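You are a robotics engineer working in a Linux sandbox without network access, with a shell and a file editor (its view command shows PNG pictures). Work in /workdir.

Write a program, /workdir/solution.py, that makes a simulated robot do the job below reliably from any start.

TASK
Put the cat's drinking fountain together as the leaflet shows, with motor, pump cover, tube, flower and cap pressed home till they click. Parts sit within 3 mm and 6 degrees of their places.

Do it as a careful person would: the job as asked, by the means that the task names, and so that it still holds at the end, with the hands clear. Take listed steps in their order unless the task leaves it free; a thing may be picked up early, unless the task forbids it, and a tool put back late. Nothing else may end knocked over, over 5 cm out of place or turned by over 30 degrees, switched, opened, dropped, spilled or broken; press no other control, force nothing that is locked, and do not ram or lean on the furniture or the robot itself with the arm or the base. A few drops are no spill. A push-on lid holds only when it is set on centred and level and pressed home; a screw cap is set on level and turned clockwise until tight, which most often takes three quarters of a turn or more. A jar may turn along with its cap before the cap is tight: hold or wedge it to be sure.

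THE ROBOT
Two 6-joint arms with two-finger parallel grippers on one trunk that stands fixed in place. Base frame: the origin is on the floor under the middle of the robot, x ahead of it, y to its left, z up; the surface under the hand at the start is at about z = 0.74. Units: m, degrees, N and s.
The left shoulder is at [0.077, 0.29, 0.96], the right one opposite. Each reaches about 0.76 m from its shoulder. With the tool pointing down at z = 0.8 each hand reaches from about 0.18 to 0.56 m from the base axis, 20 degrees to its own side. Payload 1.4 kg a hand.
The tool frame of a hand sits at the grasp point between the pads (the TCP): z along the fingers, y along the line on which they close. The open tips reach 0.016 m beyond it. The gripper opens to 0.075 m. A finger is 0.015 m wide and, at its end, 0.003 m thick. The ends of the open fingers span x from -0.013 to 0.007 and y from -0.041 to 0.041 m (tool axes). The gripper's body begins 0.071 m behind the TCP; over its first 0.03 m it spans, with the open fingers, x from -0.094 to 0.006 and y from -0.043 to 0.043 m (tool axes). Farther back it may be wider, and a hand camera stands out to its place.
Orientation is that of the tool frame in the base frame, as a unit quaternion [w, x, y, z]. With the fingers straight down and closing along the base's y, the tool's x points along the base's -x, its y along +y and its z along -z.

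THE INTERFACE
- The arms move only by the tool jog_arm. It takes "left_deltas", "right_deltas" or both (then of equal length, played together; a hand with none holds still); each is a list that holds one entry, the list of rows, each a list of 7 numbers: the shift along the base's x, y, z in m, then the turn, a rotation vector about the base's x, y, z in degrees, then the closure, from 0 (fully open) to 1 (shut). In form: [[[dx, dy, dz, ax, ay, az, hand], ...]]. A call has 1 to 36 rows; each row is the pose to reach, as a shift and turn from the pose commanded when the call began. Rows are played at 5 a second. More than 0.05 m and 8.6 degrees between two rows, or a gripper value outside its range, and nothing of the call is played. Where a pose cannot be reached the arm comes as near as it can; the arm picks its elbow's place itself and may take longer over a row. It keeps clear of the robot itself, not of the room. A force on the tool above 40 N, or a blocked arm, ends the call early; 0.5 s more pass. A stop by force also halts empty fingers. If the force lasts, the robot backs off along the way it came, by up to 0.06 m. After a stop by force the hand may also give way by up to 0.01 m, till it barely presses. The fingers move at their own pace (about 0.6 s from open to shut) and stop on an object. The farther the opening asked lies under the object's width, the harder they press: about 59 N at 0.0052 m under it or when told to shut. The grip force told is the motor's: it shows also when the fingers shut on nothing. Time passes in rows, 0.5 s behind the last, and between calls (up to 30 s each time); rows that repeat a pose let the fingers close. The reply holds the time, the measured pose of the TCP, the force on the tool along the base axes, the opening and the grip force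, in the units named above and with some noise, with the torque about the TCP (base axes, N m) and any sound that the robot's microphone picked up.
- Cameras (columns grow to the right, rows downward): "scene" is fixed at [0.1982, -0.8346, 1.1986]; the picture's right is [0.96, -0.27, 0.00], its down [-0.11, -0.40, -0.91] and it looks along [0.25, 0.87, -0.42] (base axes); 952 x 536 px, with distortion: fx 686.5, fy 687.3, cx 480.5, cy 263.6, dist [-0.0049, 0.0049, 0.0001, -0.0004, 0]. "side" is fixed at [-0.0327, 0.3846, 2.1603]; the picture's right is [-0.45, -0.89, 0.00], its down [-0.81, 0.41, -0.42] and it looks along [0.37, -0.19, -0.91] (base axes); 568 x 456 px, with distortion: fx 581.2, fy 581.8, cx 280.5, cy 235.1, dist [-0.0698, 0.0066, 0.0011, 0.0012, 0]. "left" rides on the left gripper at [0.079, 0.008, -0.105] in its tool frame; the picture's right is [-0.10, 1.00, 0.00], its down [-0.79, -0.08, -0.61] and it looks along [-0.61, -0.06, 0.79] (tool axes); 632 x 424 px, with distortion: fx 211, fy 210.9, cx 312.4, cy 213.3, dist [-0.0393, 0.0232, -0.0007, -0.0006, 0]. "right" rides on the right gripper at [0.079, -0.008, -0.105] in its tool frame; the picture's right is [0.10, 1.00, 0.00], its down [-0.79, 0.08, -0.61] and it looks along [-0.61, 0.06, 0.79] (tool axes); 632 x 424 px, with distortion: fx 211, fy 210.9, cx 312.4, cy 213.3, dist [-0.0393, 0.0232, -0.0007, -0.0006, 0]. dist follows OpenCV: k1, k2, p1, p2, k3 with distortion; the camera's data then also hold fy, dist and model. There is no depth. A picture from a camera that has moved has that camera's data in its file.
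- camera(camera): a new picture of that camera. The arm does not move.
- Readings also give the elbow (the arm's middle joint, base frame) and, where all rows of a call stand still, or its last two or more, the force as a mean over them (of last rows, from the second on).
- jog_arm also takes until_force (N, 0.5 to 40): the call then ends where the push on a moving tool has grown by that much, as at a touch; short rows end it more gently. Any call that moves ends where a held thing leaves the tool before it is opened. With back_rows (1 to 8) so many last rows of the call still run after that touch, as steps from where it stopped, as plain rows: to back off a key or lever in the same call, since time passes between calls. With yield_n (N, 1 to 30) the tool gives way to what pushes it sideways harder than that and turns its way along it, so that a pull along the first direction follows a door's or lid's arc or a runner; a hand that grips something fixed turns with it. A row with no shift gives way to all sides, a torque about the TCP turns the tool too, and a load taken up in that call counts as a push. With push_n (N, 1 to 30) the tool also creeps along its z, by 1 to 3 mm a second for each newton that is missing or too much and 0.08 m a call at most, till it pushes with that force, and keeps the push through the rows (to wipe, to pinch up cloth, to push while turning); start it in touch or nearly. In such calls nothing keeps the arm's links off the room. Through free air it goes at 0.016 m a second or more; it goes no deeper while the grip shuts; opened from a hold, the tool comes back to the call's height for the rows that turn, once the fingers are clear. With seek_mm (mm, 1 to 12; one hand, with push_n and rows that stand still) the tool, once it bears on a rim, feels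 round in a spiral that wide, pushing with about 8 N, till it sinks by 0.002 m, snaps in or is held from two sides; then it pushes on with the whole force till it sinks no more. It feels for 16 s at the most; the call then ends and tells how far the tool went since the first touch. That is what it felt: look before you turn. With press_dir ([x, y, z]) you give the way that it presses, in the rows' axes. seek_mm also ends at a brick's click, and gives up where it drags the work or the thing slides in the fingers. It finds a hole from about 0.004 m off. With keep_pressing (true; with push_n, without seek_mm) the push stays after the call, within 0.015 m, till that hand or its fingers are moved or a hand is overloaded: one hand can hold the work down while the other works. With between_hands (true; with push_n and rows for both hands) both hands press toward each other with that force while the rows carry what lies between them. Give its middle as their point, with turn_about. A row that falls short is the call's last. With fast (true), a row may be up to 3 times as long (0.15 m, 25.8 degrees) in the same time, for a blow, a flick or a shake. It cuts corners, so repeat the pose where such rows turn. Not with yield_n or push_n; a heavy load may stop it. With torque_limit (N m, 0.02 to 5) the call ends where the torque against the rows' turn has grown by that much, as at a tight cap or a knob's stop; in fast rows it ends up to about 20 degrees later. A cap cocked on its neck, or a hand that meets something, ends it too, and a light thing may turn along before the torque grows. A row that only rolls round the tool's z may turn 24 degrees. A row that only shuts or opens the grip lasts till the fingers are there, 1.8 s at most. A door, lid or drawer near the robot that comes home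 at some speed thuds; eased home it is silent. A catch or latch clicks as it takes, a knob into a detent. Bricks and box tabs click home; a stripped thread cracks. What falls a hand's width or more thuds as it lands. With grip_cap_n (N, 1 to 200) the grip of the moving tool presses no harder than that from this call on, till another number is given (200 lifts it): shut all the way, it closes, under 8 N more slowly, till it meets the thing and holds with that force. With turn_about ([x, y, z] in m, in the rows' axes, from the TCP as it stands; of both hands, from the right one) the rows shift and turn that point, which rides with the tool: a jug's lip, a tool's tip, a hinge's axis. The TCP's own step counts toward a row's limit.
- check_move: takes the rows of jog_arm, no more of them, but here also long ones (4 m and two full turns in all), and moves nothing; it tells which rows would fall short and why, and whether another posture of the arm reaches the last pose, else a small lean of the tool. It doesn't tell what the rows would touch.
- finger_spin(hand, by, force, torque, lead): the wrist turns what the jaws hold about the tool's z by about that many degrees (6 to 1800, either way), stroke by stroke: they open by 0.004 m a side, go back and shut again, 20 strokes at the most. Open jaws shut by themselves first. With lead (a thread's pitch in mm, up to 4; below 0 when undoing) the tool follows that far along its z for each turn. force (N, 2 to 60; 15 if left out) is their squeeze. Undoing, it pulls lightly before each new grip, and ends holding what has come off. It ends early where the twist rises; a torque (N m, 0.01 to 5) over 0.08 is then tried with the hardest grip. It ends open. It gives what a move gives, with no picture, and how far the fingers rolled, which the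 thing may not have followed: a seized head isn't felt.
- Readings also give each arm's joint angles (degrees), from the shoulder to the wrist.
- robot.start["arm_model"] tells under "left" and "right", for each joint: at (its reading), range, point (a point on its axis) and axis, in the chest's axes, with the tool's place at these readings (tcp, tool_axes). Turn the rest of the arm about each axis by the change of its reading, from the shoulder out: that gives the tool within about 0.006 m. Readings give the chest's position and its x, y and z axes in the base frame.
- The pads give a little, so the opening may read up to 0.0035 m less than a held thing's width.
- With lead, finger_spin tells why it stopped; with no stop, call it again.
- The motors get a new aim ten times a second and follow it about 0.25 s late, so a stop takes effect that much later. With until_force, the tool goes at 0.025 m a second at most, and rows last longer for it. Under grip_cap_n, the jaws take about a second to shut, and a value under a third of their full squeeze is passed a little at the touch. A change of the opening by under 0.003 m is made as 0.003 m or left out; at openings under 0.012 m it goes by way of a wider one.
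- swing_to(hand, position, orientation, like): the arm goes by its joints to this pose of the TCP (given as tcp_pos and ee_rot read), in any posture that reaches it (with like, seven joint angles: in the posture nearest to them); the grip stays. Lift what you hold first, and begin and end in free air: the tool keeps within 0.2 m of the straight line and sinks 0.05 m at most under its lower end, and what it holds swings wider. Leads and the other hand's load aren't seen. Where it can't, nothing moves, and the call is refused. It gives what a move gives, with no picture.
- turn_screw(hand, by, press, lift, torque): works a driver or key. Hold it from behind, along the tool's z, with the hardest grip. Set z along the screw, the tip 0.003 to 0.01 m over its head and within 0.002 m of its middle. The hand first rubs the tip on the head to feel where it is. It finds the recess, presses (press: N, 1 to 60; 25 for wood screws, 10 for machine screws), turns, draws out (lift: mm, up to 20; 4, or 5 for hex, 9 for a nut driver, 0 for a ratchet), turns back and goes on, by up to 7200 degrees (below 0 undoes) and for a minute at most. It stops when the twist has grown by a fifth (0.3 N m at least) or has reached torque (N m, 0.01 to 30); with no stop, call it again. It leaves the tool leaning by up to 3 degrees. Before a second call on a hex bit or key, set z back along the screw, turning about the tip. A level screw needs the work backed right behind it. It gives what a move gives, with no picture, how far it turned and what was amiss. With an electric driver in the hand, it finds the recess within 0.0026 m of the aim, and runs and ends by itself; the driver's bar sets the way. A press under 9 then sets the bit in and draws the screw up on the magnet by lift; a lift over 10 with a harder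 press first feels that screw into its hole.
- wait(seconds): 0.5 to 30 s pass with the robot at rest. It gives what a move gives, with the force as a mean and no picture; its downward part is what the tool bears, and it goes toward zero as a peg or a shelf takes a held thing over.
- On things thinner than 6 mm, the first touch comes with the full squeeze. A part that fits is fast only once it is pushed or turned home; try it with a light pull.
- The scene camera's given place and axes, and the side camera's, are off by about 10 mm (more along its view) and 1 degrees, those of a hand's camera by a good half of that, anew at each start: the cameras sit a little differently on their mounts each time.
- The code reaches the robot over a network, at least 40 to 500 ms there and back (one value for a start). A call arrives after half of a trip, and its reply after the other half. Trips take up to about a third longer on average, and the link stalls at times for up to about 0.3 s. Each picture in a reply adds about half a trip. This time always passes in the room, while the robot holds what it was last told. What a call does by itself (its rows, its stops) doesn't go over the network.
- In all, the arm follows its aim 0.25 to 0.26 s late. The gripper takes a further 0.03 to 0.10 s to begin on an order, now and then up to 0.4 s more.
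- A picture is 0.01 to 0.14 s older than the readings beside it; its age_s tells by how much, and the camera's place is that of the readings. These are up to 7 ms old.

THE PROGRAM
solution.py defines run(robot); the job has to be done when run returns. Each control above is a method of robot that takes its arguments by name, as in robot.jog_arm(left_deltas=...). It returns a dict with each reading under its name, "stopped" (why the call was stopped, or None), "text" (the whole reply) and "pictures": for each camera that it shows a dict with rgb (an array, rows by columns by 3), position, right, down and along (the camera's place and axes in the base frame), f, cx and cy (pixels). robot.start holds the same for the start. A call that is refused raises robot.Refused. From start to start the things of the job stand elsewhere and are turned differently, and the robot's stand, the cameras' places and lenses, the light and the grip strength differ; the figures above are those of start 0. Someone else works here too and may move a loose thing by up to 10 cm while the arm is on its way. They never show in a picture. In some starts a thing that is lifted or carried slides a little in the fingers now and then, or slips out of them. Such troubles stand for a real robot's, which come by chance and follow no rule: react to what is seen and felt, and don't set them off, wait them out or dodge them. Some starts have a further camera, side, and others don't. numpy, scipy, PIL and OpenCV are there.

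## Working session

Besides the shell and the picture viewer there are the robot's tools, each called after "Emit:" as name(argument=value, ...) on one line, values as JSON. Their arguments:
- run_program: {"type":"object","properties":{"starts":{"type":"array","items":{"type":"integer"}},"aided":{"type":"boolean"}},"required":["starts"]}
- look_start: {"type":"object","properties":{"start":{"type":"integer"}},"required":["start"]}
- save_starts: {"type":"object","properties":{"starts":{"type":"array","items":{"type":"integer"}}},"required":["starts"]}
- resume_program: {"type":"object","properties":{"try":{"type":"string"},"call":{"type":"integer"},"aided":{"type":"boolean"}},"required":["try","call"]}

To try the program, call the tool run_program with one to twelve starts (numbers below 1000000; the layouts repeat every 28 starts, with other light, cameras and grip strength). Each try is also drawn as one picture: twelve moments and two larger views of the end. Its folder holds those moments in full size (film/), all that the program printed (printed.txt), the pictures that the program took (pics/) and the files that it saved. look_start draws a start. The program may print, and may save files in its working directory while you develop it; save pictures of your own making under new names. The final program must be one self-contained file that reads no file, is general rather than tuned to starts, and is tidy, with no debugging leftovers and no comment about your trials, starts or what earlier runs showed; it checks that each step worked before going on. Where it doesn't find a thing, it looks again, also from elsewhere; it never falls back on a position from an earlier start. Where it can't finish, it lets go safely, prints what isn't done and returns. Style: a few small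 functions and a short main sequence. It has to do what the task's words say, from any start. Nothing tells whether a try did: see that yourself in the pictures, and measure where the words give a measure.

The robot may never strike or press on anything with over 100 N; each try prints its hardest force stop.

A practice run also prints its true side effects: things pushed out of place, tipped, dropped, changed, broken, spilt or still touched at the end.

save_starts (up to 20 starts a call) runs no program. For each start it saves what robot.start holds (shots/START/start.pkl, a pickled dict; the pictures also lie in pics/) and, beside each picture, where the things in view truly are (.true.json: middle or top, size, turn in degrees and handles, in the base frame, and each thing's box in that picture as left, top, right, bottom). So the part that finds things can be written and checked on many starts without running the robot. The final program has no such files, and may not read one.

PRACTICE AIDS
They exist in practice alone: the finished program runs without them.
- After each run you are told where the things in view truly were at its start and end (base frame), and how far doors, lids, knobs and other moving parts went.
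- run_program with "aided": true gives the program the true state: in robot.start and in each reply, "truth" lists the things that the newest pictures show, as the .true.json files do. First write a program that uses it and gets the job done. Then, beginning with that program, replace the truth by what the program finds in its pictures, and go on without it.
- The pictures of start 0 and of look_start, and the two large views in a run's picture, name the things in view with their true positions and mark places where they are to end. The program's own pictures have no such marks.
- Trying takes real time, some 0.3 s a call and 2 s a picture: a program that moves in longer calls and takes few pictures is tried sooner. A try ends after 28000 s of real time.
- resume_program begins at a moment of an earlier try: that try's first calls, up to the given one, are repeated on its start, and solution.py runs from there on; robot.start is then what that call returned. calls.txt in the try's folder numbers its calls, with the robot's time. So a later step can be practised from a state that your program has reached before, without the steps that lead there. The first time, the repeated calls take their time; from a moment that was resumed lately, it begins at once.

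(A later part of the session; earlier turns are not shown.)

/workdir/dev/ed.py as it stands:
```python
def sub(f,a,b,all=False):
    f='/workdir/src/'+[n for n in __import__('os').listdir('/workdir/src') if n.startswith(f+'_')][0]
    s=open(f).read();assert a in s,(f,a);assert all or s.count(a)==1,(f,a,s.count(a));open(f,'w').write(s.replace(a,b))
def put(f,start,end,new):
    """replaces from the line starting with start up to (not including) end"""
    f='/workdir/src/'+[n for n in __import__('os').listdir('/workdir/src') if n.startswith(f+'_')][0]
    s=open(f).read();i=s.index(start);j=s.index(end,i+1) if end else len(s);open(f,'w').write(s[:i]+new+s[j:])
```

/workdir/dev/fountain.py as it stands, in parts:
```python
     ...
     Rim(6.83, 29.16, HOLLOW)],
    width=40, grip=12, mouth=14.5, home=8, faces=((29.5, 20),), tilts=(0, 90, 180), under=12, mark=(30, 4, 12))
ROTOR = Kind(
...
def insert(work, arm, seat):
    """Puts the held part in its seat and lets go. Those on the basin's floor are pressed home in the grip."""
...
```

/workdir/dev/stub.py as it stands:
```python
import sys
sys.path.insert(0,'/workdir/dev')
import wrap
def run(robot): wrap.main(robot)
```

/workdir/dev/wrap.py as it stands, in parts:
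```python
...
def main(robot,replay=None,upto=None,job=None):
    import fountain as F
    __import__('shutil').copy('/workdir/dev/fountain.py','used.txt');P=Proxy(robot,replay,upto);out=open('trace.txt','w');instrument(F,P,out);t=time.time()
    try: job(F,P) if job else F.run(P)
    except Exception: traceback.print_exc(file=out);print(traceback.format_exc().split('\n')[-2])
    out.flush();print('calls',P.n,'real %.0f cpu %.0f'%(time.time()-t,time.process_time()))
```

```bash
cd /workdir/dev; cat > /tmp/e5.py <<'E'
from ed import *
sub('b',"faces=((29.5, 20),), tilts=(0, 90, 180), under=12, mark=(30, 4, 12))","faces=((29.5, 20),), tilts=(0, 90, 124, 180), under=12, mark=(30, 4, 12))")
E
PYTHONPATH=.:$PYTHONPATH python /tmp/e5.py; python -c "import lab"; python lint.py | tail -1; cat > ../solution.py <<'E'
import sys
sys.path.insert(0,'/workdir/dev')
import wrap
def run(robot): wrap.main(robot,'/workdir/runs/042_start168/log.pkl',41)
E
cd ../runs; for r in 163 169 170 184; do echo == $r; grep "TROUBLE\|LOSE\|ASTRAY\|examined\|stopped in\|DRAG" 042_start$r/trace.txt | cut -c1-230; done
```

```text
2104 lines; [0, 0, 0, 0]
== 163
#77 TROUBLE Trouble the motor has slipped
#85 LOSE motor [428. 536. 755.] true off [-1. -5.  0.]
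#90 LOSE motor [427.9 534.5 755. ] true off [ 0.1 -3.5  0. ]
#97  examined motor 0 true 0 [-0.2 -5.   0. ]
#841 TROUBLE Blocked the right hand met something
== 169
#354 LOSE tube [ 428.4 -586.4  778. ] true off [ 9.6 13.4  0. ]
#354 TROUBLE Trouble the tube is not where it was
#395 LOSE dish [ 603.5 -389.9  756.7] true off [ 1.5 -0.1  0.3]
#516 TROUBLE Trouble the filter holder lies badly in the fingers
#527 LOSE filter holder [596.  452.  753.3] true off [ 5.  -5.   0.7]
== 170
#405    jog r pick [ 373.8 -146.7  807.4] lag [0. 0. 0.] F -1.5 w 0.0 relerr [  0.5   1.9 -16.6] foot 16.4/0 tilt 0.1/0 stopped in row 5 (right hand): the held thing left the tool; the commanded pose is now the measured one
#405 TROUBLE Trouble the right arm was stopped
#406 LOSE cartridge [ 374.5 -143.1  777.1] true off [  3.5  -0.9 -16.1]
#413 LOSE cartridge [ 375.6 -144.7  761. ] true off [2.4 0.7 0. ]
#420  examined cartridge 0 true 0 [1.4 2.3 0. ]
== 184
#261    jog r travel [ 454.5 -332.5  813.2] lag [0. 0. 0.] F -2.1 w 0.0 relerr [-29.6  22.6 -53.8] foot 68.6/-8 tilt 92.8/94 stopped in row 4 (right hand): the held thing left the tool; the commanded pose is now the measured one
#261 TROUBLE Trouble the right arm was stopped
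#262 LOSE tube [ 481.5 -332.5  806.4] true off [-30.5  34.5 -54.4]
#435    jog l travel [425.9 394.  821.5] lag [0. 0. 0.] F -0.9 w 3.2 relerr [-16.6  -3.8 -57.7] foot 57.1/0 tilt 0.4/0 stopped in row 4 (left hand): the held thing left the tool; the commanded pose is now the measured one
#435 TROUBLE Trouble the left arm was stopped
#436 LOSE float [428.9 394.7 806.2] true off [-14.9  -4.7 -57.2]
#441 LOSE float [412.5 390.6 749. ] true off [ 1.5 -0.6  0. ]
#448  examined float 0 true 0 [0.8 1.1 0. ]
#459    jog l travel [424.2 240.1 821.7] lag [0. 0. 0.] F -0.2 w 9.3 relerr [ 41.1  -0.3 -53.6] foot 57.0/-2 tilt 4.9/90 stopped in row 14 (left hand): the held thing left the tool; the commanded pose is now the measured one
#459 TROUBLE Trouble the left arm was stopped
#460 LOSE float [428.9 241.2 806.1] true off [ 43.1  -1.2 -53.1]
#467 LOSE float [471.2 240.  752.8] true off [ 0.8 -0.   0.2]
#474  examined float 90 true 90 [0.1 0.1 0.2]
#523 LOSE float [427.9 228.7 752.7] true off [1.1 0.3 0.3]
#532  examined float 90 true 90 [ 1.4 -0.6  0.2]
#558 LOSE float [ 429.8 -357.   749. ] true off [0.2 1.  0. ]
#567  examined float 0 true 0 [-0.1 -0.   0. ]
#1069    jog l press [484.   49.9 892.7] lag [0. 0. 0.] F 17.4 w 17.6  heard: snap stopped in row 5 (left hand): the force on the tool passed its limit at 40 N (the readings are from after the stop); the commanded pose is now the 
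#1069 TROUBLE Trouble the left arm was stopped
```

Emit:
resume_program(try="042_start168", call=41, aided=true)

```text
start 168: the program ran to its end; ended at 1880 s after 905 calls; force stops 0; side effects: none; picture: runs/043_start168/film.png
truly, at the start (base frame, m): fountain basin middle [0.52, 0.05, 0.775], turned -90.0 degrees; pump rotor middle [0.636, 0.119, 0.754], turned 79.0 degrees; pump sleeve middle [0.489, 0.197, 0.756], turned -97.0 degrees; level float middle [0.482, -0.12, 0.749], turned -40.0 degrees; mineral cartridge middle [0.341, -0.027, 0.761], turned 1.0 degrees; filter holder middle [0.574, 0.446, 0.753], turned -144.0 degrees; carbon filter middle [0.435, -0.208, 0.748], turned 116.0 degrees; carbon filter middle [0.553, -0.124, 0.748], turned -37.0 degrees; carbon filter middle [0.626, -0.1, 0.748], turned -101.0 degrees; carbon filter middle [0.564, 0.198, 0.748], turned -6.0 degrees; drinking dish middle [0.588, -0.277, 0.757], turned -87.0 degrees; pump motor middle [0.37, 0.048, 0.755], turned -117.0 degrees; pump cover middle [0.408, 0.2, 0.757], turned 132.0 degrees; riser tube middle [0.406, 0.377, 0.752], turned 44.0 degrees; flower spout middle [0.447, -0.331, 0.753], turned -103.0 degrees; bubbler cap middle [0.37, -0.353, 0.748], turned -128.0 degrees
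truly, at the end (base frame, m): fountain basin middle [0.464, 0.055, 0.775], turned -87.0 degrees; pump rotor middle [0.464, 0.055, 0.775], turned 63.0 degrees; pump sleeve middle [0.463, 0.054, 0.771], turned -65.0 degrees; level float middle [0.462, 0.105, 0.757], turned -64.0 degrees; mineral cartridge middle [0.467, 0.004, 0.769], turned 48.0 degrees; filter holder middle [0.464, 0.054, 0.813], turned -177.0 degrees; carbon filter middle [0.503, 0.018, 0.811], turned 149.0 degrees; carbon filter middle [0.428, 0.014, 0.811], turned -5.0 degrees; carbon filter middle [0.5, 0.094, 0.811], turned -84.0 degrees; carbon filter middle [0.424, 0.09, 0.811], turned -33.0 degrees; drinking dish middle [0.464, 0.055, 0.831], turned -87.0 degrees; pump motor middle [0.464, 0.055, 0.763], turned 85.0 degrees; pump cover middle [0.464, 0.055, 0.789], turned 104.0 degrees; riser tube middle [0.464, 0.055, 0.832], turned -38.0 degrees; flower spout middle [0.464, 0.055, 0.871], turned -50.0 degrees; bubbler cap middle [0.464, 0.055, 0.884], turned -66.0 degrees
Trying again: the left arm was stopped
The fountain is put together.
calls 946 real 1501 cpu 113
```

```bash
cd /workdir; cp dev/stub.py solution.py; rm -rf src_bak10; cp -r src src_bak10; for d in runs/02* runs/030* runs/031* runs/032* runs/036* runs/037*; do rm -f $d/log.pkl; done; df -h /workdir | tail -1; cat > dev/evs.sh <<'E'
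#!/bin/bash
# evs.sh NNN : the events of a batch
for d in /workdir/runs/$1_*; do echo "== $(basename $d)"; grep "TROUBLE\|ASTRAY\|examined\|stopped in\|DRAG\|Traceback" $d/trace.txt | sed -E 's/lag \[[^]]*\] //; s/\(the readings.*//; s/; the commanded.*//; s/stopped in row [0-9]+ \((left|right) hand\)://; s/ +/ /g' | grep -v "arm was stopped" | cut -c1-170; done
E
chmod +x dev/evs.sh
```

```text
/dev/vda        252G   32G   50G  40% /
```

Emit:
run_program(starts=[44,55,58,62,69,74,78,79,133,137,143,184], aided=true)

```text
start 44: the program ran to its end; ended at 2154 s after 1161 calls; force stops 0; side effects: none; picture: runs/044_start44/film.png
truly, at the start (base frame, m): fountain basin middle [0.59, 0.026, 0.775], turned -125.0 degrees; pump rotor middle [0.486, 0.529, 0.754], turned 142.0 degrees; pump sleeve middle [0.456, 0.285, 0.756], turned 170.0 degrees; level float middle [0.645, 0.2, 0.749], turned -141.0 degrees; mineral cartridge middle [0.475, -0.174, 0.761], turned 175.0 degrees; filter holder middle [0.606, 0.383, 0.753], turned 96.0 degrees; carbon filter middle [0.436, -0.088, 0.748], turned -175.0 degrees; carbon filter middle [0.542, -0.202, 0.748], turned 99.0 degrees; carbon filter middle [0.628, -0.149, 0.748], turned -35.0 degrees; carbon filter middle [0.573, 0.247, 0.748], turned 85.0 degrees; drinking dish middle [0.717, -0.303, 0.757], turned 64.0 degrees; pump motor middle [0.455, 0.392, 0.755], turned -28.0 degrees; pump cover middle [0.434, 0.009, 0.757], turned -126.0 degrees; riser tube middle [0.41, 0.123, 0.752], turned -107.0 degrees; flower spout middle [0.485, 0.201, 0.753], turned 162.0 degrees; bubbler cap middle [0.464, -0.263, 0.748], turned 48.0 degrees
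truly, at the end (base frame, m): fountain basin middle [0.492, 0.052, 0.775], turned -140.0 degrees; pump rotor middle [0.492, 0.052, 0.775], turned 85.0 degrees; pump sleeve middle [0.491, 0.052, 0.771], turned 151.0 degrees; level float middle [0.531, 0.084, 0.757], turned -102.0 degrees; mineral cartridge middle [0.454, 0.021, 0.769], turned -161.0 degrees; filter holder middle [0.493, 0.052, 0.813], turned 40.0 degrees; carbon filter middle [0.546, 0.048, 0.811], turned -165.0 degrees; carbon filter middle [0.487, -0.002, 0.811], turned 170.0 degrees; carbon filter middle [0.438, 0.058, 0.811], turned -55.0 degrees; carbon filter middle [0.497, 0.106, 0.811], turned -10.0 degrees; drinking dish middle [0.492, 0.053, 0.83], turned 130.0 degrees; pump motor middle [0.492, 0.052, 0.763], turned -33.0 degrees; pump cover middle [0.492, 0.052, 0.789], turned -132.0 degrees; riser tube middle [0.492, 0.052, 0.832], turned 119.0 degrees; flower spout middle [0.492, 0.052, 0.871], turned 168.0 degrees; bubbler cap middle [0.492, 0.052, 0.884], turned 103.0 degrees
Trying again: the basin is not where it was
Trying again: the basin is not where it was
Trying again: the basin is not where it was
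Trying again: the right arm was stopped
Trying again: the left hand met something
The fountain is put together.
calls 1161 real 2060 cpu 126

start 55: the program ran to its end; ended at 1482 s after 999 calls; force stops 0; side effects: none; picture: runs/044_start55/film.png
truly, at the start (base frame, m): fountain basin middle [0.5, 0.199, 0.775], turned 89.0 degrees; pump rotor middle [0.446, 0.426, 0.754], turned 98.0 degrees; pump sleeve middle [0.438, 0.341, 0.756], turned 74.0 degrees; level float middle [0.447, -0.265, 0.749], turned -93.0 degrees; mineral cartridge middle [0.48, -0.058, 0.761], turned 158.0 degrees; filter holder middle [0.566, 0.482, 0.753], turned 173.0 degrees; carbon filter middle [0.366, -0.269, 0.748], turned 108.0 degrees; carbon filter middle [0.412, -0.1, 0.748], turned -75.0 degrees; carbon filter middle [0.53, 0.071, 0.748], turned -104.0 degrees; carbon filter middle [0.36, 0.253, 0.748], turned -128.0 degrees; drinking dish middle [0.562, -0.182, 0.757], turned -86.0 degrees; pump motor middle [0.374, 0.182, 0.755], turned 161.0 degrees; pump cover middle [0.449, 0.064, 0.757], turned 140.0 degrees; riser tube middle [0.421, 0.519, 0.752], turned 123.0 degrees; flower spout middle [0.404, -0.184, 0.753], turned -50.0 degrees; bubbler cap middle [0.383, 0.061, 0.748], turned 57.0 degrees
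truly, at the end (base frame, m): fountain basin middle [0.5, 0.199, 0.775], turned 89.0 degrees; pump rotor middle [0.499, 0.199, 0.775], turned 59.0 degrees; pump sleeve middle [0.5, 0.199, 0.771], turned -17.0 degrees; level float middle [0.499, 0.149, 0.757], turned 82.0 degrees; mineral cartridge middle [0.502, 0.249, 0.769], turned 111.0 degrees; filter holder middle [0.5, 0.199, 0.813], turned 180.0 degrees; carbon filter middle [0.538, 0.162, 0.811], turned 153.0 degrees; carbon filter middle [0.462, 0.237, 0.811], turned -76.0 degrees; carbon filter middle [0.538, 0.236, 0.811], turned -105.0 degrees; carbon filter middle [0.462, 0.16, 0.811], turned -159.0 degrees; drinking dish middle [0.501, 0.199, 0.83], turned 0.0 degrees; pump motor middle [0.5, 0.199, 0.763], turned 117.0 degrees; pump cover middle [0.5, 0.199, 0.789], turned 139.0 degrees; riser tube middle [0.5, 0.199, 0.832], turned 59.0 degrees; flower spout middle [0.5, 0.199, 0.871], turned -7.0 degrees; bubbler cap middle [0.5, 0.199, 0.884], turned 54.0 degrees
Trying again: the tube lies badly in the fingers
The fountain is put together.
calls 999 real 1597 cpu 80

start 58: the program ran to its end; ended at 1770 s after 978 calls; force stops 0; side effects: none; picture: runs/044_start58/film.png
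truly, at the start (base frame, m): fountain basin middle [0.558, -0.034, 0.775], turned -94.0 degrees; pump rotor middle [0.375, 0.11, 0.754], turned -36.0 degrees; pump sleeve middle [0.506, 0.117, 0.756], turned -50.0 degrees; level float middle [0.389, 0.052, 0.749], turned 39.0 degrees; mineral cartridge middle [0.391, -0.053, 0.761], turned -22.0 degrees; filter holder middle [0.638, 0.303, 0.753], turned 89.0 degrees; carbon filter middle [0.457, -0.16, 0.748], turned 100.0 degrees; carbon filter middle [0.583, -0.17, 0.748], turned -171.0 degrees; carbon filter middle [0.499, -0.277, 0.748], turned -88.0 degrees; carbon filter middle [0.612, 0.106, 0.748], turned -46.0 degrees; drinking dish middle [0.591, -0.422, 0.757], turned 0.0 degrees; pump motor middle [0.387, -0.12, 0.755], turned -157.0 degrees; pump cover middle [0.415, 0.21, 0.757], turned 131.0 degrees; riser tube middle [0.454, 0.294, 0.752], turned -157.0 degrees; flower spout middle [0.422, -0.349, 0.753], turned 59.0 degrees; bubbler cap middle [0.366, -0.21, 0.748], turned 119.0 degrees
truly, at the end (base frame, m): fountain basin middle [0.448, -0.02, 0.775], turned -97.0 degrees; pump rotor middle [0.448, -0.019, 0.775], turned 8.0 degrees; pump sleeve middle [0.448, -0.019, 0.771], turned -32.0 degrees; level float middle [0.453, 0.029, 0.757], turned 53.0 degrees; mineral cartridge middle [0.442, -0.069, 0.769], turned 26.0 degrees; filter holder middle [0.449, -0.02, 0.813], turned 83.0 degrees; carbon filter middle [0.415, 0.022, 0.811], turned 109.0 degrees; carbon filter middle [0.407, -0.054, 0.811], turned -149.0 degrees; carbon filter middle [0.482, -0.061, 0.811], turned 39.0 degrees; carbon filter middle [0.49, 0.013, 0.811], turned -83.0 degrees; drinking dish middle [0.449, -0.02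, 0.83], turned 84.0 degrees; pump motor middle [0.448, -0.02, 0.763], turned -149.0 degrees; pump cover middle [0.448, -0.02, 0.789], turned 109.0 degrees; riser tube middle [0.448, -0.02, 0.832], turned 80.0 degrees; flower spout middle [0.448, -0.02, 0.871], turned 106.0 degrees; bubbler cap middle [0.448, -0.02, 0.884], turned 142.0 degrees
Trying again: the left arm was stopped
Trying again: something has been moved
The fountain is put together.
calls 978 real 1831 cpu 89

start 62: the program ran to its end; ended at 1754 s after 854 calls; force stops 0; side effects: none; picture: runs/044_start62/film.png
truly, at the start (base frame, m): fountain basin middle [0.512, -0.069, 0.775], turned -94.0 degrees; pump rotor middle [0.449, 0.189, 0.754], turned 19.0 degrees; pump sleeve middle [0.363, -0.041, 0.756], turned -48.0 degrees; level float middle [0.382, 0.052, 0.749], turned 54.0 degrees; mineral cartridge middle [0.403, -0.235, 0.761], turned 96.0 degrees; filter holder middle [0.574, 0.274, 0.753], turned 95.0 degrees; carbon filter middle [0.474, -0.216, 0.748], turned 24.0 degrees; carbon filter middle [0.51, -0.299, 0.748], turned -134.0 degrees; carbon filter middle [0.593, -0.242, 0.748], turned 161.0 degrees; carbon filter middle [0.623, 0.072, 0.748], turned -25.0 degrees; drinking dish middle [0.689, -0.407, 0.757], turned -8.0 degrees; pump motor middle [0.387, 0.187, 0.755], turned -155.0 degrees; pump cover middle [0.467, 0.087, 0.757], turned 163.0 degrees; riser tube middle [0.522, 0.12, 0.752], turned 91.0 degrees; flower spout middle [0.426, -0.353, 0.753], turned -63.0 degrees; bubbler cap middle [0.34, -0.253, 0.748], turned -3.0 degrees
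truly, at the end (base frame, m): fountain basin middle [0.422, -0.073, 0.775], turned -96.0 degrees; pump rotor middle [0.423, -0.073, 0.775], turned -20.0 degrees; pump sleeve middle [0.422, -0.073, 0.771], turned -46.0 degrees; level float middle [0.428, -0.024, 0.757], turned -102.0 degrees; mineral cartridge middle [0.418, -0.122, 0.769], turned 162.0 degrees; filter holder middle [0.423, -0.074, 0.813], turned 84.0 degrees; carbon filter middle [0.457, -0.115, 0.811], turned -148.0 degrees; carbon filter middle [0.388, -0.032, 0.81], turned 180.0 degrees; carbon filter middle [0.381, -0.108, 0.811], turned -159.0 degrees; carbon filter middle [0.464, -0.041, 0.811], turned -61.0 degrees; drinking dish middle [0.422, -0.074, 0.83], turned 85.0 degrees; pump motor middle [0.422, -0.073, 0.763], turned 169.0 degrees; pump cover middle [0.422, -0.073, 0.789], turned 142.0 degrees; riser tube middle [0.422, -0.073, 0.832], turned -140.0 degrees; flower spout middle [0.422, -0.073, 0.871], turned -27.0 degrees; bubbler cap middle [0.422, -0.073, 0.884], turned 22.0 degrees
Trying again: something has been moved
Trying again: something has been moved
The fountain is put together.
calls 854 real 1844 cpu 80

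start 69: the program ran to its end; ended at 4342 s after 1209 calls; force stops 0; side effects: fountain pump on the floor; picture: runs/044_start69/film.png
truly, at the start (base frame, m): fountain basin middle [0.52, -0.1, 0.775], turned -90.0 degrees; pump rotor middle [0.389, 0.075, 0.754], turned -101.0 degrees; pump sleeve middle [0.518, 0.043, 0.756], turned -59.0 degrees; level float middle [0.444, 0.048, 0.749], turned 156.0 degrees; mineral cartridge middle [0.428, -0.237, 0.761], turned 54.0 degrees; filter holder middle [0.614, 0.257, 0.753], turned -20.0 degrees; carbon filter middle [0.372, -0.438, 0.748], turned -41.0 degrees; carbon filter middle [0.559, -0.223, 0.748], turned -114.0 degrees; carbon filter middle [0.552, -0.318, 0.748], turned -90.0 degrees; carbon filter middle [0.598, 0.105, 0.748], turned 167.0 degrees; drinking dish middle [0.57, -0.455, 0.757], turned 166.0 degrees; pump motor middle [0.382, -0.165, 0.755], turned 49.0 degrees; pump cover middle [0.439, 0.137, 0.757], turned 45.0 degrees; riser tube middle [0.437, 0.234, 0.752], turned -128.0 degrees; flower spout middle [0.423, -0.559, 0.753], turned 10.0 degrees; bubbler cap middle [0.489, -0.285, 0.748], turned -15.0 degrees
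truly, at the end (base frame, m): fountain basin middle [0.422, -0.081, 0.775], turned -93.0 degrees; pump rotor middle [0.389, 0.075, 0.754], turned -101.0 degrees; pump sleeve middle [0.518, 0.043, 0.756], turned -59.0 degrees; level float middle [0.444, 0.048, 0.749], turned 156.0 degrees; mineral cartridge middle [0.427, -0.237, 0.761], turned 54.0 degrees; filter holder middle [0.614, 0.257, 0.753], turned -20.0 degrees; carbon filter middle [0.372, -0.438, 0.748], turned -41.0 degrees; carbon filter middle [0.559, -0.223, 0.748], turned -114.0 degrees; carbon filter middle [0.552, -0.318, 0.748], turned -90.0 degrees; carbon filter middle [0.598, 0.105, 0.748], turned 167.0 degrees; drinking dish middle [0.57, -0.455, 0.757], turned 166.0 degrees; pump motor middle [-0.084, -0.244, 0.02], turned -40.0 degrees; pump cover middle [0.439, 0.137, 0.757], turned 45.0 degrees; riser tube middle [0.437, 0.234, 0.752], turned -128.0 degrees; flower spout middle [0.423, -0.559, 0.753], turned 10.0 degrees; bubbler cap middle [0.489, -0.285, 0.748], turned -15.0 degrees
Trying again: the right arm was stopped
Trying again: the right arm was stopped
Trying again: the motor is nowhere to be seen
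Trying again: the motor is not where it was
Trying again: the motor is not where it was
Trying again: the motor is not where it was
Trying again: the motor is not where it was
Trying again: the motor is not where it was
Trying again: the motor is not where it was
Trying again: the motor is not where it was
Trying again: the motor is not where it was
Trying again: the motor is not where it was
Trying again: the motor is not where it was
Trying again: the motor is not where it was
Trying again: the motor is not where it was
Trying again: the motor is not where it was
Trying again: the motor is not where it was
Trying again: the motor is not where it was
Trying again: the motor is not where it was
Not fitted: motor, rotor, pump cover, sleeve, tube, cartridge, float, filter holder, filter, filter, filter, filter, dish, flower, cap
calls 1209 real 3817 cpu 1202

start 74: the program ran to its end; ended at 1491 s after 830 calls; force stops 0; side effects: none; picture: runs/044_start74/film.png
truly, at the start (base frame, m): fountain basin middle [0.527, -0.088, 0.775], turned -91.0 degrees; pump rotor middle [0.376, 0.074, 0.754], turned 111.0 degrees; pump sleeve middle [0.446, 0.054, 0.756], turned -117.0 degrees; level float middle [0.395, -0.239, 0.749], turned 9.0 degrees; mineral cartridge middle [0.452, -0.255, 0.761], turned -177.0 degrees; filter holder middle [0.547, 0.258, 0.753], turned -81.0 degrees; carbon filter middle [0.438, -0.546, 0.748], turned 163.0 degrees; carbon filter middle [0.385, -0.041, 0.748], turned 100.0 degrees; carbon filter middle [0.56, -0.303, 0.748], turned -74.0 degrees; carbon filter middle [0.573, -0.23, 0.748], turned -156.0 degrees; drinking dish middle [0.635, -0.455, 0.757], turned -158.0 degrees; pump motor middle [0.371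, -0.147, 0.755], turned -35.0 degrees; pump cover middle [0.4, 0.333, 0.757], turned -148.0 degrees; riser tube middle [0.365, 0.178, 0.752], turned 99.0 degrees; flower spout middle [0.373, -0.367, 0.753], turned 82.0 degrees; bubbler cap middle [0.408, -0.445, 0.748], turned 143.0 degrees
truly, at the end (base frame, m): fountain basin middle [0.422, -0.07, 0.775], turned -94.0 degrees; pump rotor middle [0.422, -0.071, 0.775], turned 101.0 degrees; pump sleeve middle [0.422, -0.071, 0.771], turned -121.0 degrees; level float middle [0.426, -0.021, 0.757], turned 64.0 degrees; mineral cartridge middle [0.419, -0.121, 0.769], turned -87.0 degrees; filter holder middle [0.422, -0.071, 0.813], turned -94.0 degrees; carbon filter middle [0.458, -0.111, 0.811], turned -36.0 degrees; carbon filter middle [0.462, -0.036, 0.811], turned 108.0 degrees; carbon filter middle [0.387, -0.03, 0.81], turned -124.0 degrees; carbon filter middle [0.383, -0.107, 0.811], turned -129.0 degrees; drinking dish middle [0.423, -0.071, 0.83], turned -94.0 degrees; pump motor middle [0.422, -0.07, 0.763], turned -9.0 degrees; pump cover middle [0.422, -0.07, 0.789], turned 163.0 degrees; riser tube middle [0.422, -0.07, 0.832], turned 42.0 degrees; flower spout middle [0.422, -0.07, 0.871], turned 139.0 degrees; bubbler cap middle [0.422, -0.07, 0.884], turned -148.0 degrees
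Trying again: something has been moved
Trying again: the tube is not where it was
The fountain is put together.
calls 830 real 1574 cpu 76

start 78: the program ran to its end; ended at 1476 s after 916 calls; force stops 0; side effects: none; picture: runs/044_start78/film.png
truly, at the start (base frame, m): fountain basin middle [0.527, 0.023, 0.775], turned -94.0 degrees; pump rotor middle [0.628, 0.146, 0.754], turned -92.0 degrees; pump sleeve middle [0.495, 0.201, 0.756], turned -62.0 degrees; level float middle [0.376, 0.003, 0.749], turned 84.0 degrees; mineral cartridge middle [0.589, -0.1, 0.761], turned -177.0 degrees; filter holder middle [0.479, 0.493, 0.753], turned 88.0 degrees; carbon filter middle [0.38, -0.106, 0.748], turned -84.0 degrees; carbon filter middle [0.517, -0.397, 0.748], turned -43.0 degrees; carbon filter middle [0.703, -0.235, 0.748], turned -140.0 degrees; carbon filter middle [0.591, 0.214, 0.748], turned -80.0 degrees; drinking dish middle [0.545, -0.24, 0.757], turned -90.0 degrees; pump motor middle [0.449, -0.111, 0.755], turned -34.0 degrees; pump cover middle [0.427, 0.33, 0.757], turned 40.0 degrees; riser tube middle [0.404, 0.176, 0.752], turned 76.0 degrees; flower spout middle [0.411, -0.219, 0.753], turned -30.0 degrees; bubbler cap middle [0.428, -0.303, 0.748], turned 171.0 degrees
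truly, at the end (base frame, m): fountain basin middle [0.448, 0.028, 0.775], turned -91.0 degrees; pump rotor middle [0.448, 0.028, 0.775], turned -122.0 degrees; pump sleeve middle [0.447, 0.028, 0.771], turned -93.0 degrees; level float middle [0.448, 0.078, 0.757], turned 44.0 degrees; mineral cartridge middle [0.448, -0.022, 0.769], turned -103.0 degrees; filter holder middle [0.448, 0.028, 0.813], turned -1.0 degrees; carbon filter middle [0.412, 0.066, 0.811], turned -54.0 degrees; carbon filter middle [0.485, -0.01, 0.811], turned 30.0 degrees; carbon filter middle [0.409, -0.01, 0.811], turned -125.0 degrees; carbon filter middle [0.487, 0.065, 0.811], turned -110.0 degrees; drinking dish middle [0.448, 0.028, 0.831], turned -90.0 degrees; pump motor middle [0.448, 0.028, 0.763], turned -3.0 degrees; pump cover middle [0.448, 0.028, 0.789], turned -5.0 degrees; riser tube middle [0.448, 0.028, 0.832], turned 58.0 degrees; flower spout middle [0.448, 0.028, 0.871], turned 7.0 degrees; bubbler cap middle [0.448, 0.028, 0.884], turned -160.0 degrees
The fountain is put together.
calls 916 real 1628 cpu 79

start 79: the program ran to its end; ended at 1649 s after 852 calls; force stops 0; side effects: none; picture: runs/044_start79/film.png
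truly, at the start (base frame, m): fountain basin middle [0.538, -0.067, 0.775], turned -172.0 degrees; pump rotor middle [0.405, -0.192, 0.754], turned 163.0 degrees; pump sleeve middle [0.513, 0.104, 0.756], turned 180.0 degrees; level float middle [0.373, 0.098, 0.749], turned -65.0 degrees; mineral cartridge middle [0.686, -0.301, 0.761], turned -37.0 degrees; filter holder middle [0.636, 0.325, 0.753], turned -128.0 degrees; carbon filter middle [0.459, -0.274, 0.748], turned -158.0 degrees; carbon filter middle [0.593, -0.271, 0.748], turned 43.0 degrees; carbon filter middle [0.597, -0.203, 0.748], turned -93.0 degrees; carbon filter middle [0.62, 0.078, 0.748], turned -82.0 degrees; drinking dish middle [0.481, -0.422, 0.757], turned -3.0 degrees; pump motor middle [0.464, 0.289, 0.755], turned -113.0 degrees; pump cover middle [0.42, 0.176, 0.757], turned 30.0 degrees; riser tube middle [0.44, 0.375, 0.752], turned -5.0 degrees; flower spout middle [0.39, -0.038, 0.753], turned -88.0 degrees; bubbler cap middle [0.466, -0.189, 0.748], turned -163.0 degrees
truly, at the end (base frame, m): fountain basin middle [0.447, -0.053, 0.775], turned -177.0 degrees; pump rotor middle [0.447, -0.054, 0.775], turned -177.0 degrees; pump sleeve middle [0.447, -0.053, 0.771], turned 152.0 degrees; level float middle [0.497, -0.05, 0.757], turned -92.0 degrees; mineral cartridge middle [0.398, -0.055, 0.769], turned -32.0 degrees; filter holder middle [0.448, -0.054, 0.813], turned -177.0 degrees; carbon filter middle [0.489, -0.09, 0.811], turned 160.0 degrees; carbon filter middle [0.408, -0.018, 0.811], turned 76.0 degrees; carbon filter middle [0.413, -0.094, 0.811], turned -60.0 degrees; carbon filter middle [0.483, -0.014, 0.811], turned -109.0 degrees; drinking dish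 middle [0.448, -0.054, 0.83], turned 93.0 degrees; pump motor middle [0.447, -0.053, 0.763], turned -155.0 degrees; pump cover middle [0.447, -0.053, 0.789], turned 7.0 degrees; riser tube middle [0.447, -0.053, 0.832], turned -14.0 degrees; flower spout middle [0.447, -0.053, 0.871], turned -94.0 degrees; bubbler cap middle [0.447, -0.053, 0.884], turned -143.0 degrees
Trying again: something has been moved
Trying again: the left arm was stopped
Trying again: the right arm was stopped
The fountain is put together.
calls 852 real 1752 cpu 100

start 133: the program ran to its end; ended at 3139 s after 1314 calls; force stops 0; side effects: none; picture: runs/044_start133/film.png
truly, at the start (base frame, m): fountain basin middle [0.661, -0.005, 0.775], turned 100.0 degrees; pump rotor middle [0.503, 0.297, 0.754], turned -49.0 degrees; pump sleeve middle [0.676, 0.146, 0.756], turned -61.0 degrees; level float middle [0.561, -0.437, 0.749], turned -7.0 degrees; mineral cartridge middle [0.55, -0.166, 0.761], turned 103.0 degrees; filter holder middle [0.659, 0.283, 0.753], turned 95.0 degrees; carbon filter middle [0.501, -0.07, 0.748], turned 51.0 degrees; carbon filter middle [0.683, -0.185, 0.748], turned 13.0 degrees; carbon filter middle [0.482, 0.021, 0.748], turned 42.0 degrees; carbon filter middle [0.482, 0.091, 0.748], turned -168.0 degrees; drinking dish middle [0.727, -0.372, 0.757], turned -69.0 degrees; pump motor middle [0.458, 0.37, 0.755], turned -91.0 degrees; pump cover middle [0.533, 0.454, 0.757], turned 130.0 degrees; riser tube middle [0.475, 0.189, 0.752], turned 80.0 degrees; flower spout middle [0.556, -0.298, 0.753], turned 144.0 degrees; bubbler cap middle [0.456, -0.332, 0.748], turned -5.0 degrees
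truly, at the end (base frame, m): fountain basin middle [0.523, 0.019, 0.775], turned 95.0 degrees; pump rotor middle [0.523, 0.019, 0.775], turned -84.0 degrees; pump sleeve middle [0.602, 0.273, 0.772], turned -59.0 degrees; level float middle [0.561, -0.437, 0.749], turned -7.0 degrees; mineral cartridge middle [0.55, -0.166, 0.761], turned 103.0 degrees; filter holder middle [0.659, 0.283, 0.753], turned 95.0 degrees; carbon filter middle [0.482, -0.524, 0.748], turned -9.0 degrees; carbon filter middle [0.683, -0.185, 0.748], turned 13.0 degrees; carbon filter middle [0.485, -0.22, 0.748], turned 27.0 degrees; carbon filter middle [0.486, 0.561, 0.748], turned -107.0 degrees; drinking dish middle [0.727, -0.372, 0.757], turned -69.0 degrees; pump motor middle [0.523, 0.019, 0.763], turned -145.0 degrees; pump cover middle [0.523, 0.019, 0.789], turned 75.0 degrees; riser tube middle [0.475, 0.189, 0.752], turned 80.0 degrees; flower spout middle [0.556, -0.298, 0.753], turned 144.0 degrees; bubbler cap middle [0.456, -0.332, 0.748], turned -5.0 degrees
Trying again: something has been moved
Trying again: the left arm was stopped
Trying again: the sleeve is nowhere to be seen
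Trying again: the sleeve is nowhere to be seen
Trying again: the sleeve is nowhere to be seen
Trying again: the sleeve is nowhere to be seen
Trying again: the sleeve is nowhere to be seen
Trying again: the sleeve is nowhere to be seen
Trying again: the sleeve is nowhere to be seen
Trying again: the sleeve is nowhere to be seen
Trying again: the sleeve is nowhere to be seen
Trying again: the sleeve is nowhere to be seen
Trying again: the sleeve is nowhere to be seen
Trying again: the sleeve is nowhere to be seen
Trying again: the sleeve is nowhere to be seen
Trying again: the sleeve is nowhere to be seen
Trying again: the sleeve is nowhere to be seen
Trying again: the sleeve is nowhere to be seen
Trying again: the sleeve is nowhere to be seen
Trying again: the sleeve is nowhere to be seen
Not fitted: sleeve, tube, cartridge, float, filter holder, filter, filter, filter, filter, dish, flower, cap
calls 1314 real 2189 cpu 148

start 137: the program ran to its end; ended at 1642 s after 821 calls; force stops 0; side effects: none; picture: runs/044_start137/film.png
truly, at the start (base frame, m): fountain basin middle [0.558, -0.045, 0.775], turned -86.0 degrees; pump rotor middle [0.396, 0.385, 0.754], turned -48.0 degrees; pump sleeve middle [0.503, 0.092, 0.756], turned -91.0 degrees; level float middle [0.422, -0.179, 0.749], turned 135.0 degrees; mineral cartridge middle [0.398, -0.124, 0.761], turned 150.0 degrees; filter holder middle [0.59, 0.316, 0.753], turned 115.0 degrees; carbon filter middle [0.338, 0.014, 0.748], turned -116.0 degrees; carbon filter middle [0.56, -0.229, 0.748], turned -128.0 degrees; carbon filter middle [0.539, 0.164, 0.748], turned 1.0 degrees; carbon filter middle [0.585, 0.099, 0.748], turned 93.0 degrees; drinking dish middle [0.579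, -0.449, 0.757], turned 86.0 degrees; pump motor middle [0.415, 0.071, 0.755], turned 58.0 degrees; pump cover middle [0.373, 0.234, 0.757], turned 96.0 degrees; riser tube middle [0.402, 0.152, 0.752], turned -6.0 degrees; flower spout middle [0.434, -0.338, 0.753], turned 79.0 degrees; bubbler cap middle [0.466, -0.249, 0.748], turned -18.0 degrees
truly, at the end (base frame, m): fountain basin middle [0.467, -0.05, 0.775], turned -89.0 degrees; pump rotor middle [0.466, -0.05, 0.775], turned -104.0 degrees; pump sleeve middle [0.466, -0.051, 0.771], turned -135.0 degrees; level float middle [0.465, 0.0, 0.757], turned -164.0 degrees; mineral cartridge middle [0.468, -0.1, 0.769], turned -147.0 degrees; filter holder middle [0.468, -0.051, 0.813], turned 91.0 degrees; carbon filter middle [0.506, -0.089, 0.811], turned -115.0 degrees; carbon filter middle [0.431, -0.09, 0.811], turned -98.0 degrees; carbon filter middle [0.429, -0.015, 0.811], turned -29.0 degrees; carbon filter middle [0.505, -0.013, 0.811], turned 63.0 degrees; drinking dish middle [0.468, -0.051, 0.83], turned -179.0 degrees; pump motor middle [0.467, -0.05, 0.763], turned 103.0 degrees; pump cover middle [0.467, -0.05, 0.789], turned 67.0 degrees; riser tube middle [0.467, -0.05, 0.832], turned -70.0 degrees; flower spout middle [0.467, -0.05, 0.871], turned 114.0 degrees; bubbler cap middle [0.467, -0.05, 0.884], turned 12.0 degrees
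The fountain is put together.
calls 821 real 1731 cpu 74

start 143: the program ran to its end; ended at 1199 s after 697 calls; force stops 0; side effects: none; picture: runs/044_start143/film.png
truly, at the start (base frame, m): fountain basin middle [0.587, 0.04, 0.775], turned -84.0 degrees; pump rotor middle [0.464, 0.454, 0.754], turned 142.0 degrees; pump sleeve middle [0.596, 0.231, 0.756], turned 24.0 degrees; level float middle [0.53, 0.161, 0.749], turned 53.0 degrees; mineral cartridge middle [0.479, -0.114, 0.761], turned -117.0 degrees; filter holder middle [0.597, 0.417, 0.753], turned -104.0 degrees; carbon filter middle [0.44, 0.004, 0.748], turned -31.0 degrees; carbon filter middle [0.78, -0.214, 0.748], turned -7.0 degrees; carbon filter middle [0.567, -0.092, 0.748], turned -102.0 degrees; carbon filter middle [0.45, 0.159, 0.748], turned 106.0 degrees; drinking dish middle [0.611, -0.22, 0.757], turned -87.0 degrees; pump motor middle [0.474, 0.23, 0.755], turned 68.0 degrees; pump cover middle [0.423, 0.375, 0.757], turned -58.0 degrees; riser tube middle [0.67, 0.224, 0.752], turned -59.0 degrees; flower spout middle [0.449, -0.305, 0.753], turned 172.0 degrees; bubbler cap middle [0.51, -0.393, 0.748], turned 48.0 degrees
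truly, at the end (base frame, m): fountain basin middle [0.474, 0.049, 0.775], turned -81.0 degrees; pump rotor middle [0.474, 0.049, 0.775], turned 84.0 degrees; pump sleeve middle [0.474, 0.048, 0.771], turned -28.0 degrees; level float middle [0.431, 0.616, 0.749], turned 26.0 degrees; mineral cartridge middle [0.479, -0.114, 0.761], turned -117.0 degrees; filter holder middle [0.571, 0.533, 0.753], turned -60.0 degrees; carbon filter middle [0.457, -0.519, 0.748], turned -75.0 degrees; carbon filter middle [0.78, -0.214, 0.748], turned -7.0 degrees; carbon filter middle [0.567, -0.092, 0.748], turned -102.0 degrees; carbon filter middle [0.432, 0.476, 0.748], turned 106.0 degrees; drinking dish middle [0.611, -0.22, 0.757], turned -87.0 degrees; pump motor middle [0.474, 0.049, 0.763], turned 47.0 degrees; pump cover middle [0.474, 0.049, 0.789], turned -110.0 degrees; riser tube middle [0.638, 0.31, 0.751], turned 174.0 degrees; flower spout middle [0.449, -0.305, 0.753], turned 172.0 degrees; bubbler cap middle [0.51, -0.393, 0.748], turned 48.0 degrees
Trying again: the tube is not where it was
Trying again: something has been moved
Trying again: something has been moved
Trying again: something has been moved
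Not fitted: tube, cartridge, float, filter holder, filter, filter, filter, filter, dish, flower, cap
calls 697 real 1115 cpu 159

start 184: the program ran to its end; ended at 1781 s after 1220 calls; force stops 0; side effects: none; picture: runs/044_start184/film.png
truly, at the start (base frame, m): fountain basin middle [0.59, 0.026, 0.775], turned -125.0 degrees; pump rotor middle [0.486, 0.529, 0.754], turned 142.0 degrees; pump sleeve middle [0.456, 0.285, 0.756], turned 170.0 degrees; level float middle [0.645, 0.2, 0.749], turned -141.0 degrees; mineral cartridge middle [0.475, -0.174, 0.761], turned 175.0 degrees; filter holder middle [0.606, 0.383, 0.753], turned 96.0 degrees; carbon filter middle [0.436, -0.088, 0.748], turned -175.0 degrees; carbon filter middle [0.542, -0.202, 0.748], turned 99.0 degrees; carbon filter middle [0.628, -0.149, 0.748], turned -35.0 degrees; carbon filter middle [0.573, 0.247, 0.748], turned 85.0 degrees; drinking dish middle [0.717, -0.303, 0.757], turned 64.0 degrees; pump motor middle [0.455, 0.392, 0.755], turned -28.0 degrees; pump cover middle [0.434, 0.009, 0.757], turned -126.0 degrees; riser tube middle [0.41, 0.123, 0.752], turned -107.0 degrees; flower spout middle [0.485, 0.201, 0.753], turned 162.0 degrees; bubbler cap middle [0.464, -0.263, 0.748], turned 48.0 degrees
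truly, at the end (base frame, m): fountain basin middle [0.489, 0.047, 0.775], turned -125.0 degrees; pump rotor middle [0.489, 0.047, 0.775], turned 85.0 degrees; pump sleeve middle [0.489, 0.047, 0.771], turned 105.0 degrees; level float middle [0.518, 0.087, 0.757], turned -91.0 degrees; mineral cartridge middle [0.461, 0.007, 0.769], turned -160.0 degrees; filter holder middle [0.49, 0.047, 0.813], turned 55.0 degrees; carbon filter middle [0.543, 0.056, 0.811], turned -165.0 degrees; carbon filter middle [0.438, 0.037, 0.811], turned 93.0 degrees; carbon filter middle [0.5, -0.007, 0.811], turned 49.0 degrees; carbon filter middle [0.48, 0.101, 0.811], turned 7.0 degrees; drinking dish middle [0.49, 0.048, 0.83], turned 145.0 degrees; pump motor middle [0.489, 0.047, 0.763], turned -79.0 degrees; pump cover middle [0.489, 0.047, 0.789], turned 168.0 degrees; riser tube middle [0.489, 0.047, 0.832], turned -41.0 degrees; flower spout middle [0.489, 0.047, 0.871], turned 154.0 degrees; bubbler cap middle [0.489, 0.047, 0.884], turned 89.0 degrees
Trying again: the cartridge is not where it was
The fountain is put together.
calls 1220 real 1995 cpu 93
```

```bash
cd /workdir/dev; ./evs.sh 044 | awk '/^==/{n=0} n++<9' | cut -c1-175
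```

```text
== 044_start133
#54 TROUBLE Moved something has been moved
#331 jog l travel [589. 235.7 845.2] F 1.7 w 26.0 relerr [ 6.9 38.8 -55.7] foot 71.8/4 tilt 1.9/19 the held thing left the tool
== 044_start137
== 044_start143
#295 DRAG left tube[665.6 228.2 751.6] [-0.5 0.8 0. ]
#328 TROUBLE Trouble the tube is not where it was
#380 DRAG left tube[654.2 311. 751.7] [-1. -0. 0.]
#402 DRAG left tube[654.6 310. 751.6] [-1. -0. 0.]
#425 DRAG left tube[586.3 311.2 751.6] [-1. -0. 0.]
#428 TROUBLE Moved something has been moved
#428 DRAG left tube[654.9 307.9 751.6] [-1. -0. 0.]
#448 DRAG left tube[669.6 307.2 751.6] [-1. -0. 0.]
== 044_start184
#366 TROUBLE Trouble the cartridge is not where it was
#376 examined cartridge 0 true 0 [0.8 2.9 0. ]
== 044_start44
#87 TROUBLE Trouble the basin is not where it was
#154 TROUBLE Trouble the basin is not where it was
#220 TROUBLE Trouble the basin is not where it was
#957 jog r travel [ 707.8 -305.7 837.1] F -0.9 w 0.0 relerr [ -4.1 1.6 -64. ] foot 63.5/0 tilt 0.7/0 the held thing left the tool
#1030 TROUBLE Blocked the left hand met something
== 044_start55
#212 TROUBLE Trouble the tube lies badly in the fingers
== 044_start58
#320 jog l travel [369.6 234.9 861.2] F -0.2 w 0.0 relerr [ 67.3 8.8 -81.5] foot 55.6/-11 tilt 0.5/94 the held thing left the tool
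#473 TROUBLE Moved something has been moved
== 044_start62
#273 TROUBLE Moved something has been moved
#301 TROUBLE Moved something has been moved
== 044_start69
#37 jog r travel [ 408. -287.6 832.5] F 1.1 w 0.0 relerr [-70. -1.9 -56.9] foot 63.8/-10 tilt 0.1/125 the held thing left the tool
#50 examined motor 124 true 125 [ 0.5 0.3 -0.1]
#76 jog r travel [ 331. -296.3 832. ] F -0.4 w 0.0 relerr [ -6. -2.7 -56.8] foot 87.6/-7 tilt 125.2/117 the held thing left the tool
#202 TROUBLE Trouble the motor is not where it was
#269 TROUBLE Trouble the motor is not where it was
#336 TROUBLE Trouble the motor is not where it was
#403 TROUBLE Trouble the motor is not where it was
#470 TROUBLE Trouble the motor is not where it was
== 044_start74
#274 TROUBLE Moved something has been moved
#307 TROUBLE Trouble the tube is not where it was
== 044_start78
== 044_start79
#53 TROUBLE Moved something has been moved
#154 jog l travel [415.2 180.2 819.7] F -0.3 w 4.2 relerr [ -1.5 3.9 -54.6] foot 54.4/0 tilt 0.0/0 the held thing left the tool
#167 examined pump cover 0 true 0 [ 2.2 -1.1 0. ]
#285 jog r pick [384.9 207.1 776.6] F -1.4 w 0.0 relerr [ -2.6 -8.2 -19.5] foot 32.8/-11 tilt 93.9/94 the held thing left the tool
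```

```bash
cd /workdir/dev; grep -n "PICK\|PUT_DOWN\|LOSE\|plan \|EXAMINE\|stopped in\|SLIDE" ../runs/044_start69/trace.txt | head -30 | cut -c1-200
```

```text
32:#26  plan right lean 10 r 347 joints [ 22.  32. 114.  25.  95.  23.] to [ 400. -668.  740.] False
33:#26 PICK  right motor[ 381.8 -165.6  755. ] [-1.9  0.  28.8]
44:#36 PUT_DOWN  right [ 400. -668.  740.]
45:#37    jog r travel [ 408.  -287.6  832.5] lag [0. 0. 0.] F 1.1 w 0.0 relerr [-70.   -1.9 -56.9] foot 63.8/-10 tilt 0.1/125 stopped in row 11 (right hand): the held thing left the tool; the command
49:#38 LOSE motor [ 408.9 -288.1  818.8] true off [-74.9   4.1 -56.8]
57:#43 EXAMINE  motor[ 333.7 -285.3  762.1]
58:#43 LOSE motor [ 333.7 -285.3  762.1] true off [ 0.3  1.3 -0.1]
67:#50 SLIDE_BASIN  [-110.   20.    0.]
86:#65  plan right lean 120 r 272 joints [ 10.  29. 120.  35.  93. -29.] to [ 413.3 -360.   772.3] False
87:#65 PICK  right motor[ 334.2 -283.9  762.1] [-9.5  0.   4.8]
98:#75 PUT_DOWN  right [ 413.3 -360.   772.3]
99:#76    jog r travel [ 331.  -296.3  832. ] lag [0. 0. 0.] F -0.4 w 0.0 relerr [ -6.   -2.7 -56.8] foot 87.6/-7 tilt 125.2/117 stopped in row 6 (right hand): the held thing left the tool; the comman
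103:#77 LOSE motor [ 333.6 -294.6  818.9] true off [-405.6   45.6 -798.9]
224:#194 EXAMINE  motor[808.6 125.6 759.8]
225:#194 LOSE motor [808.6 125.6 759.8] true off [-892.6 -369.6 -739.8]
294:#261 EXAMINE  motor[808.7 125.2 759.8]
295:#261 LOSE motor [808.7 125.2 759.8] true off [-892.7 -369.2 -739.8]
364:#328 EXAMINE  motor[807.3 124.6 759.8]
365:#328 LOSE motor [807.3 124.6 759.8] true off [-891.3 -368.6 -739.8]
434:#395 EXAMINE  motor[793.9 129.4 759.8]
435:#395 LOSE motor [793.9 129.4 759.8] true off [-877.9 -373.4 -739.8]
505:#462 EXAMINE  motor[806.5 122.2 759.8]
506:#462 LOSE motor [806.5 122.2 759.8] true off [-890.5 -366.2 -739.8]
575:#529 EXAMINE  motor[806.4 124.4 759.8]
576:#529 LOSE motor [806.4 124.4 759.8] true off [-890.4 -368.4 -739.8]
645:#596 EXAMINE  motor[807.4 123.2 759.8]
646:#596 LOSE motor [807.4 123.2 759.8] true off [-891.4 -367.2 -739.8]
715:#663 EXAMINE  motor[806.2 124.1 759.8]
716:#663 LOSE motor [806.2 124.1 759.8] true off [-890.2 -368.1 -739.8]
785:#730 EXAMINE  motor[805.  122.9 759.8]
```

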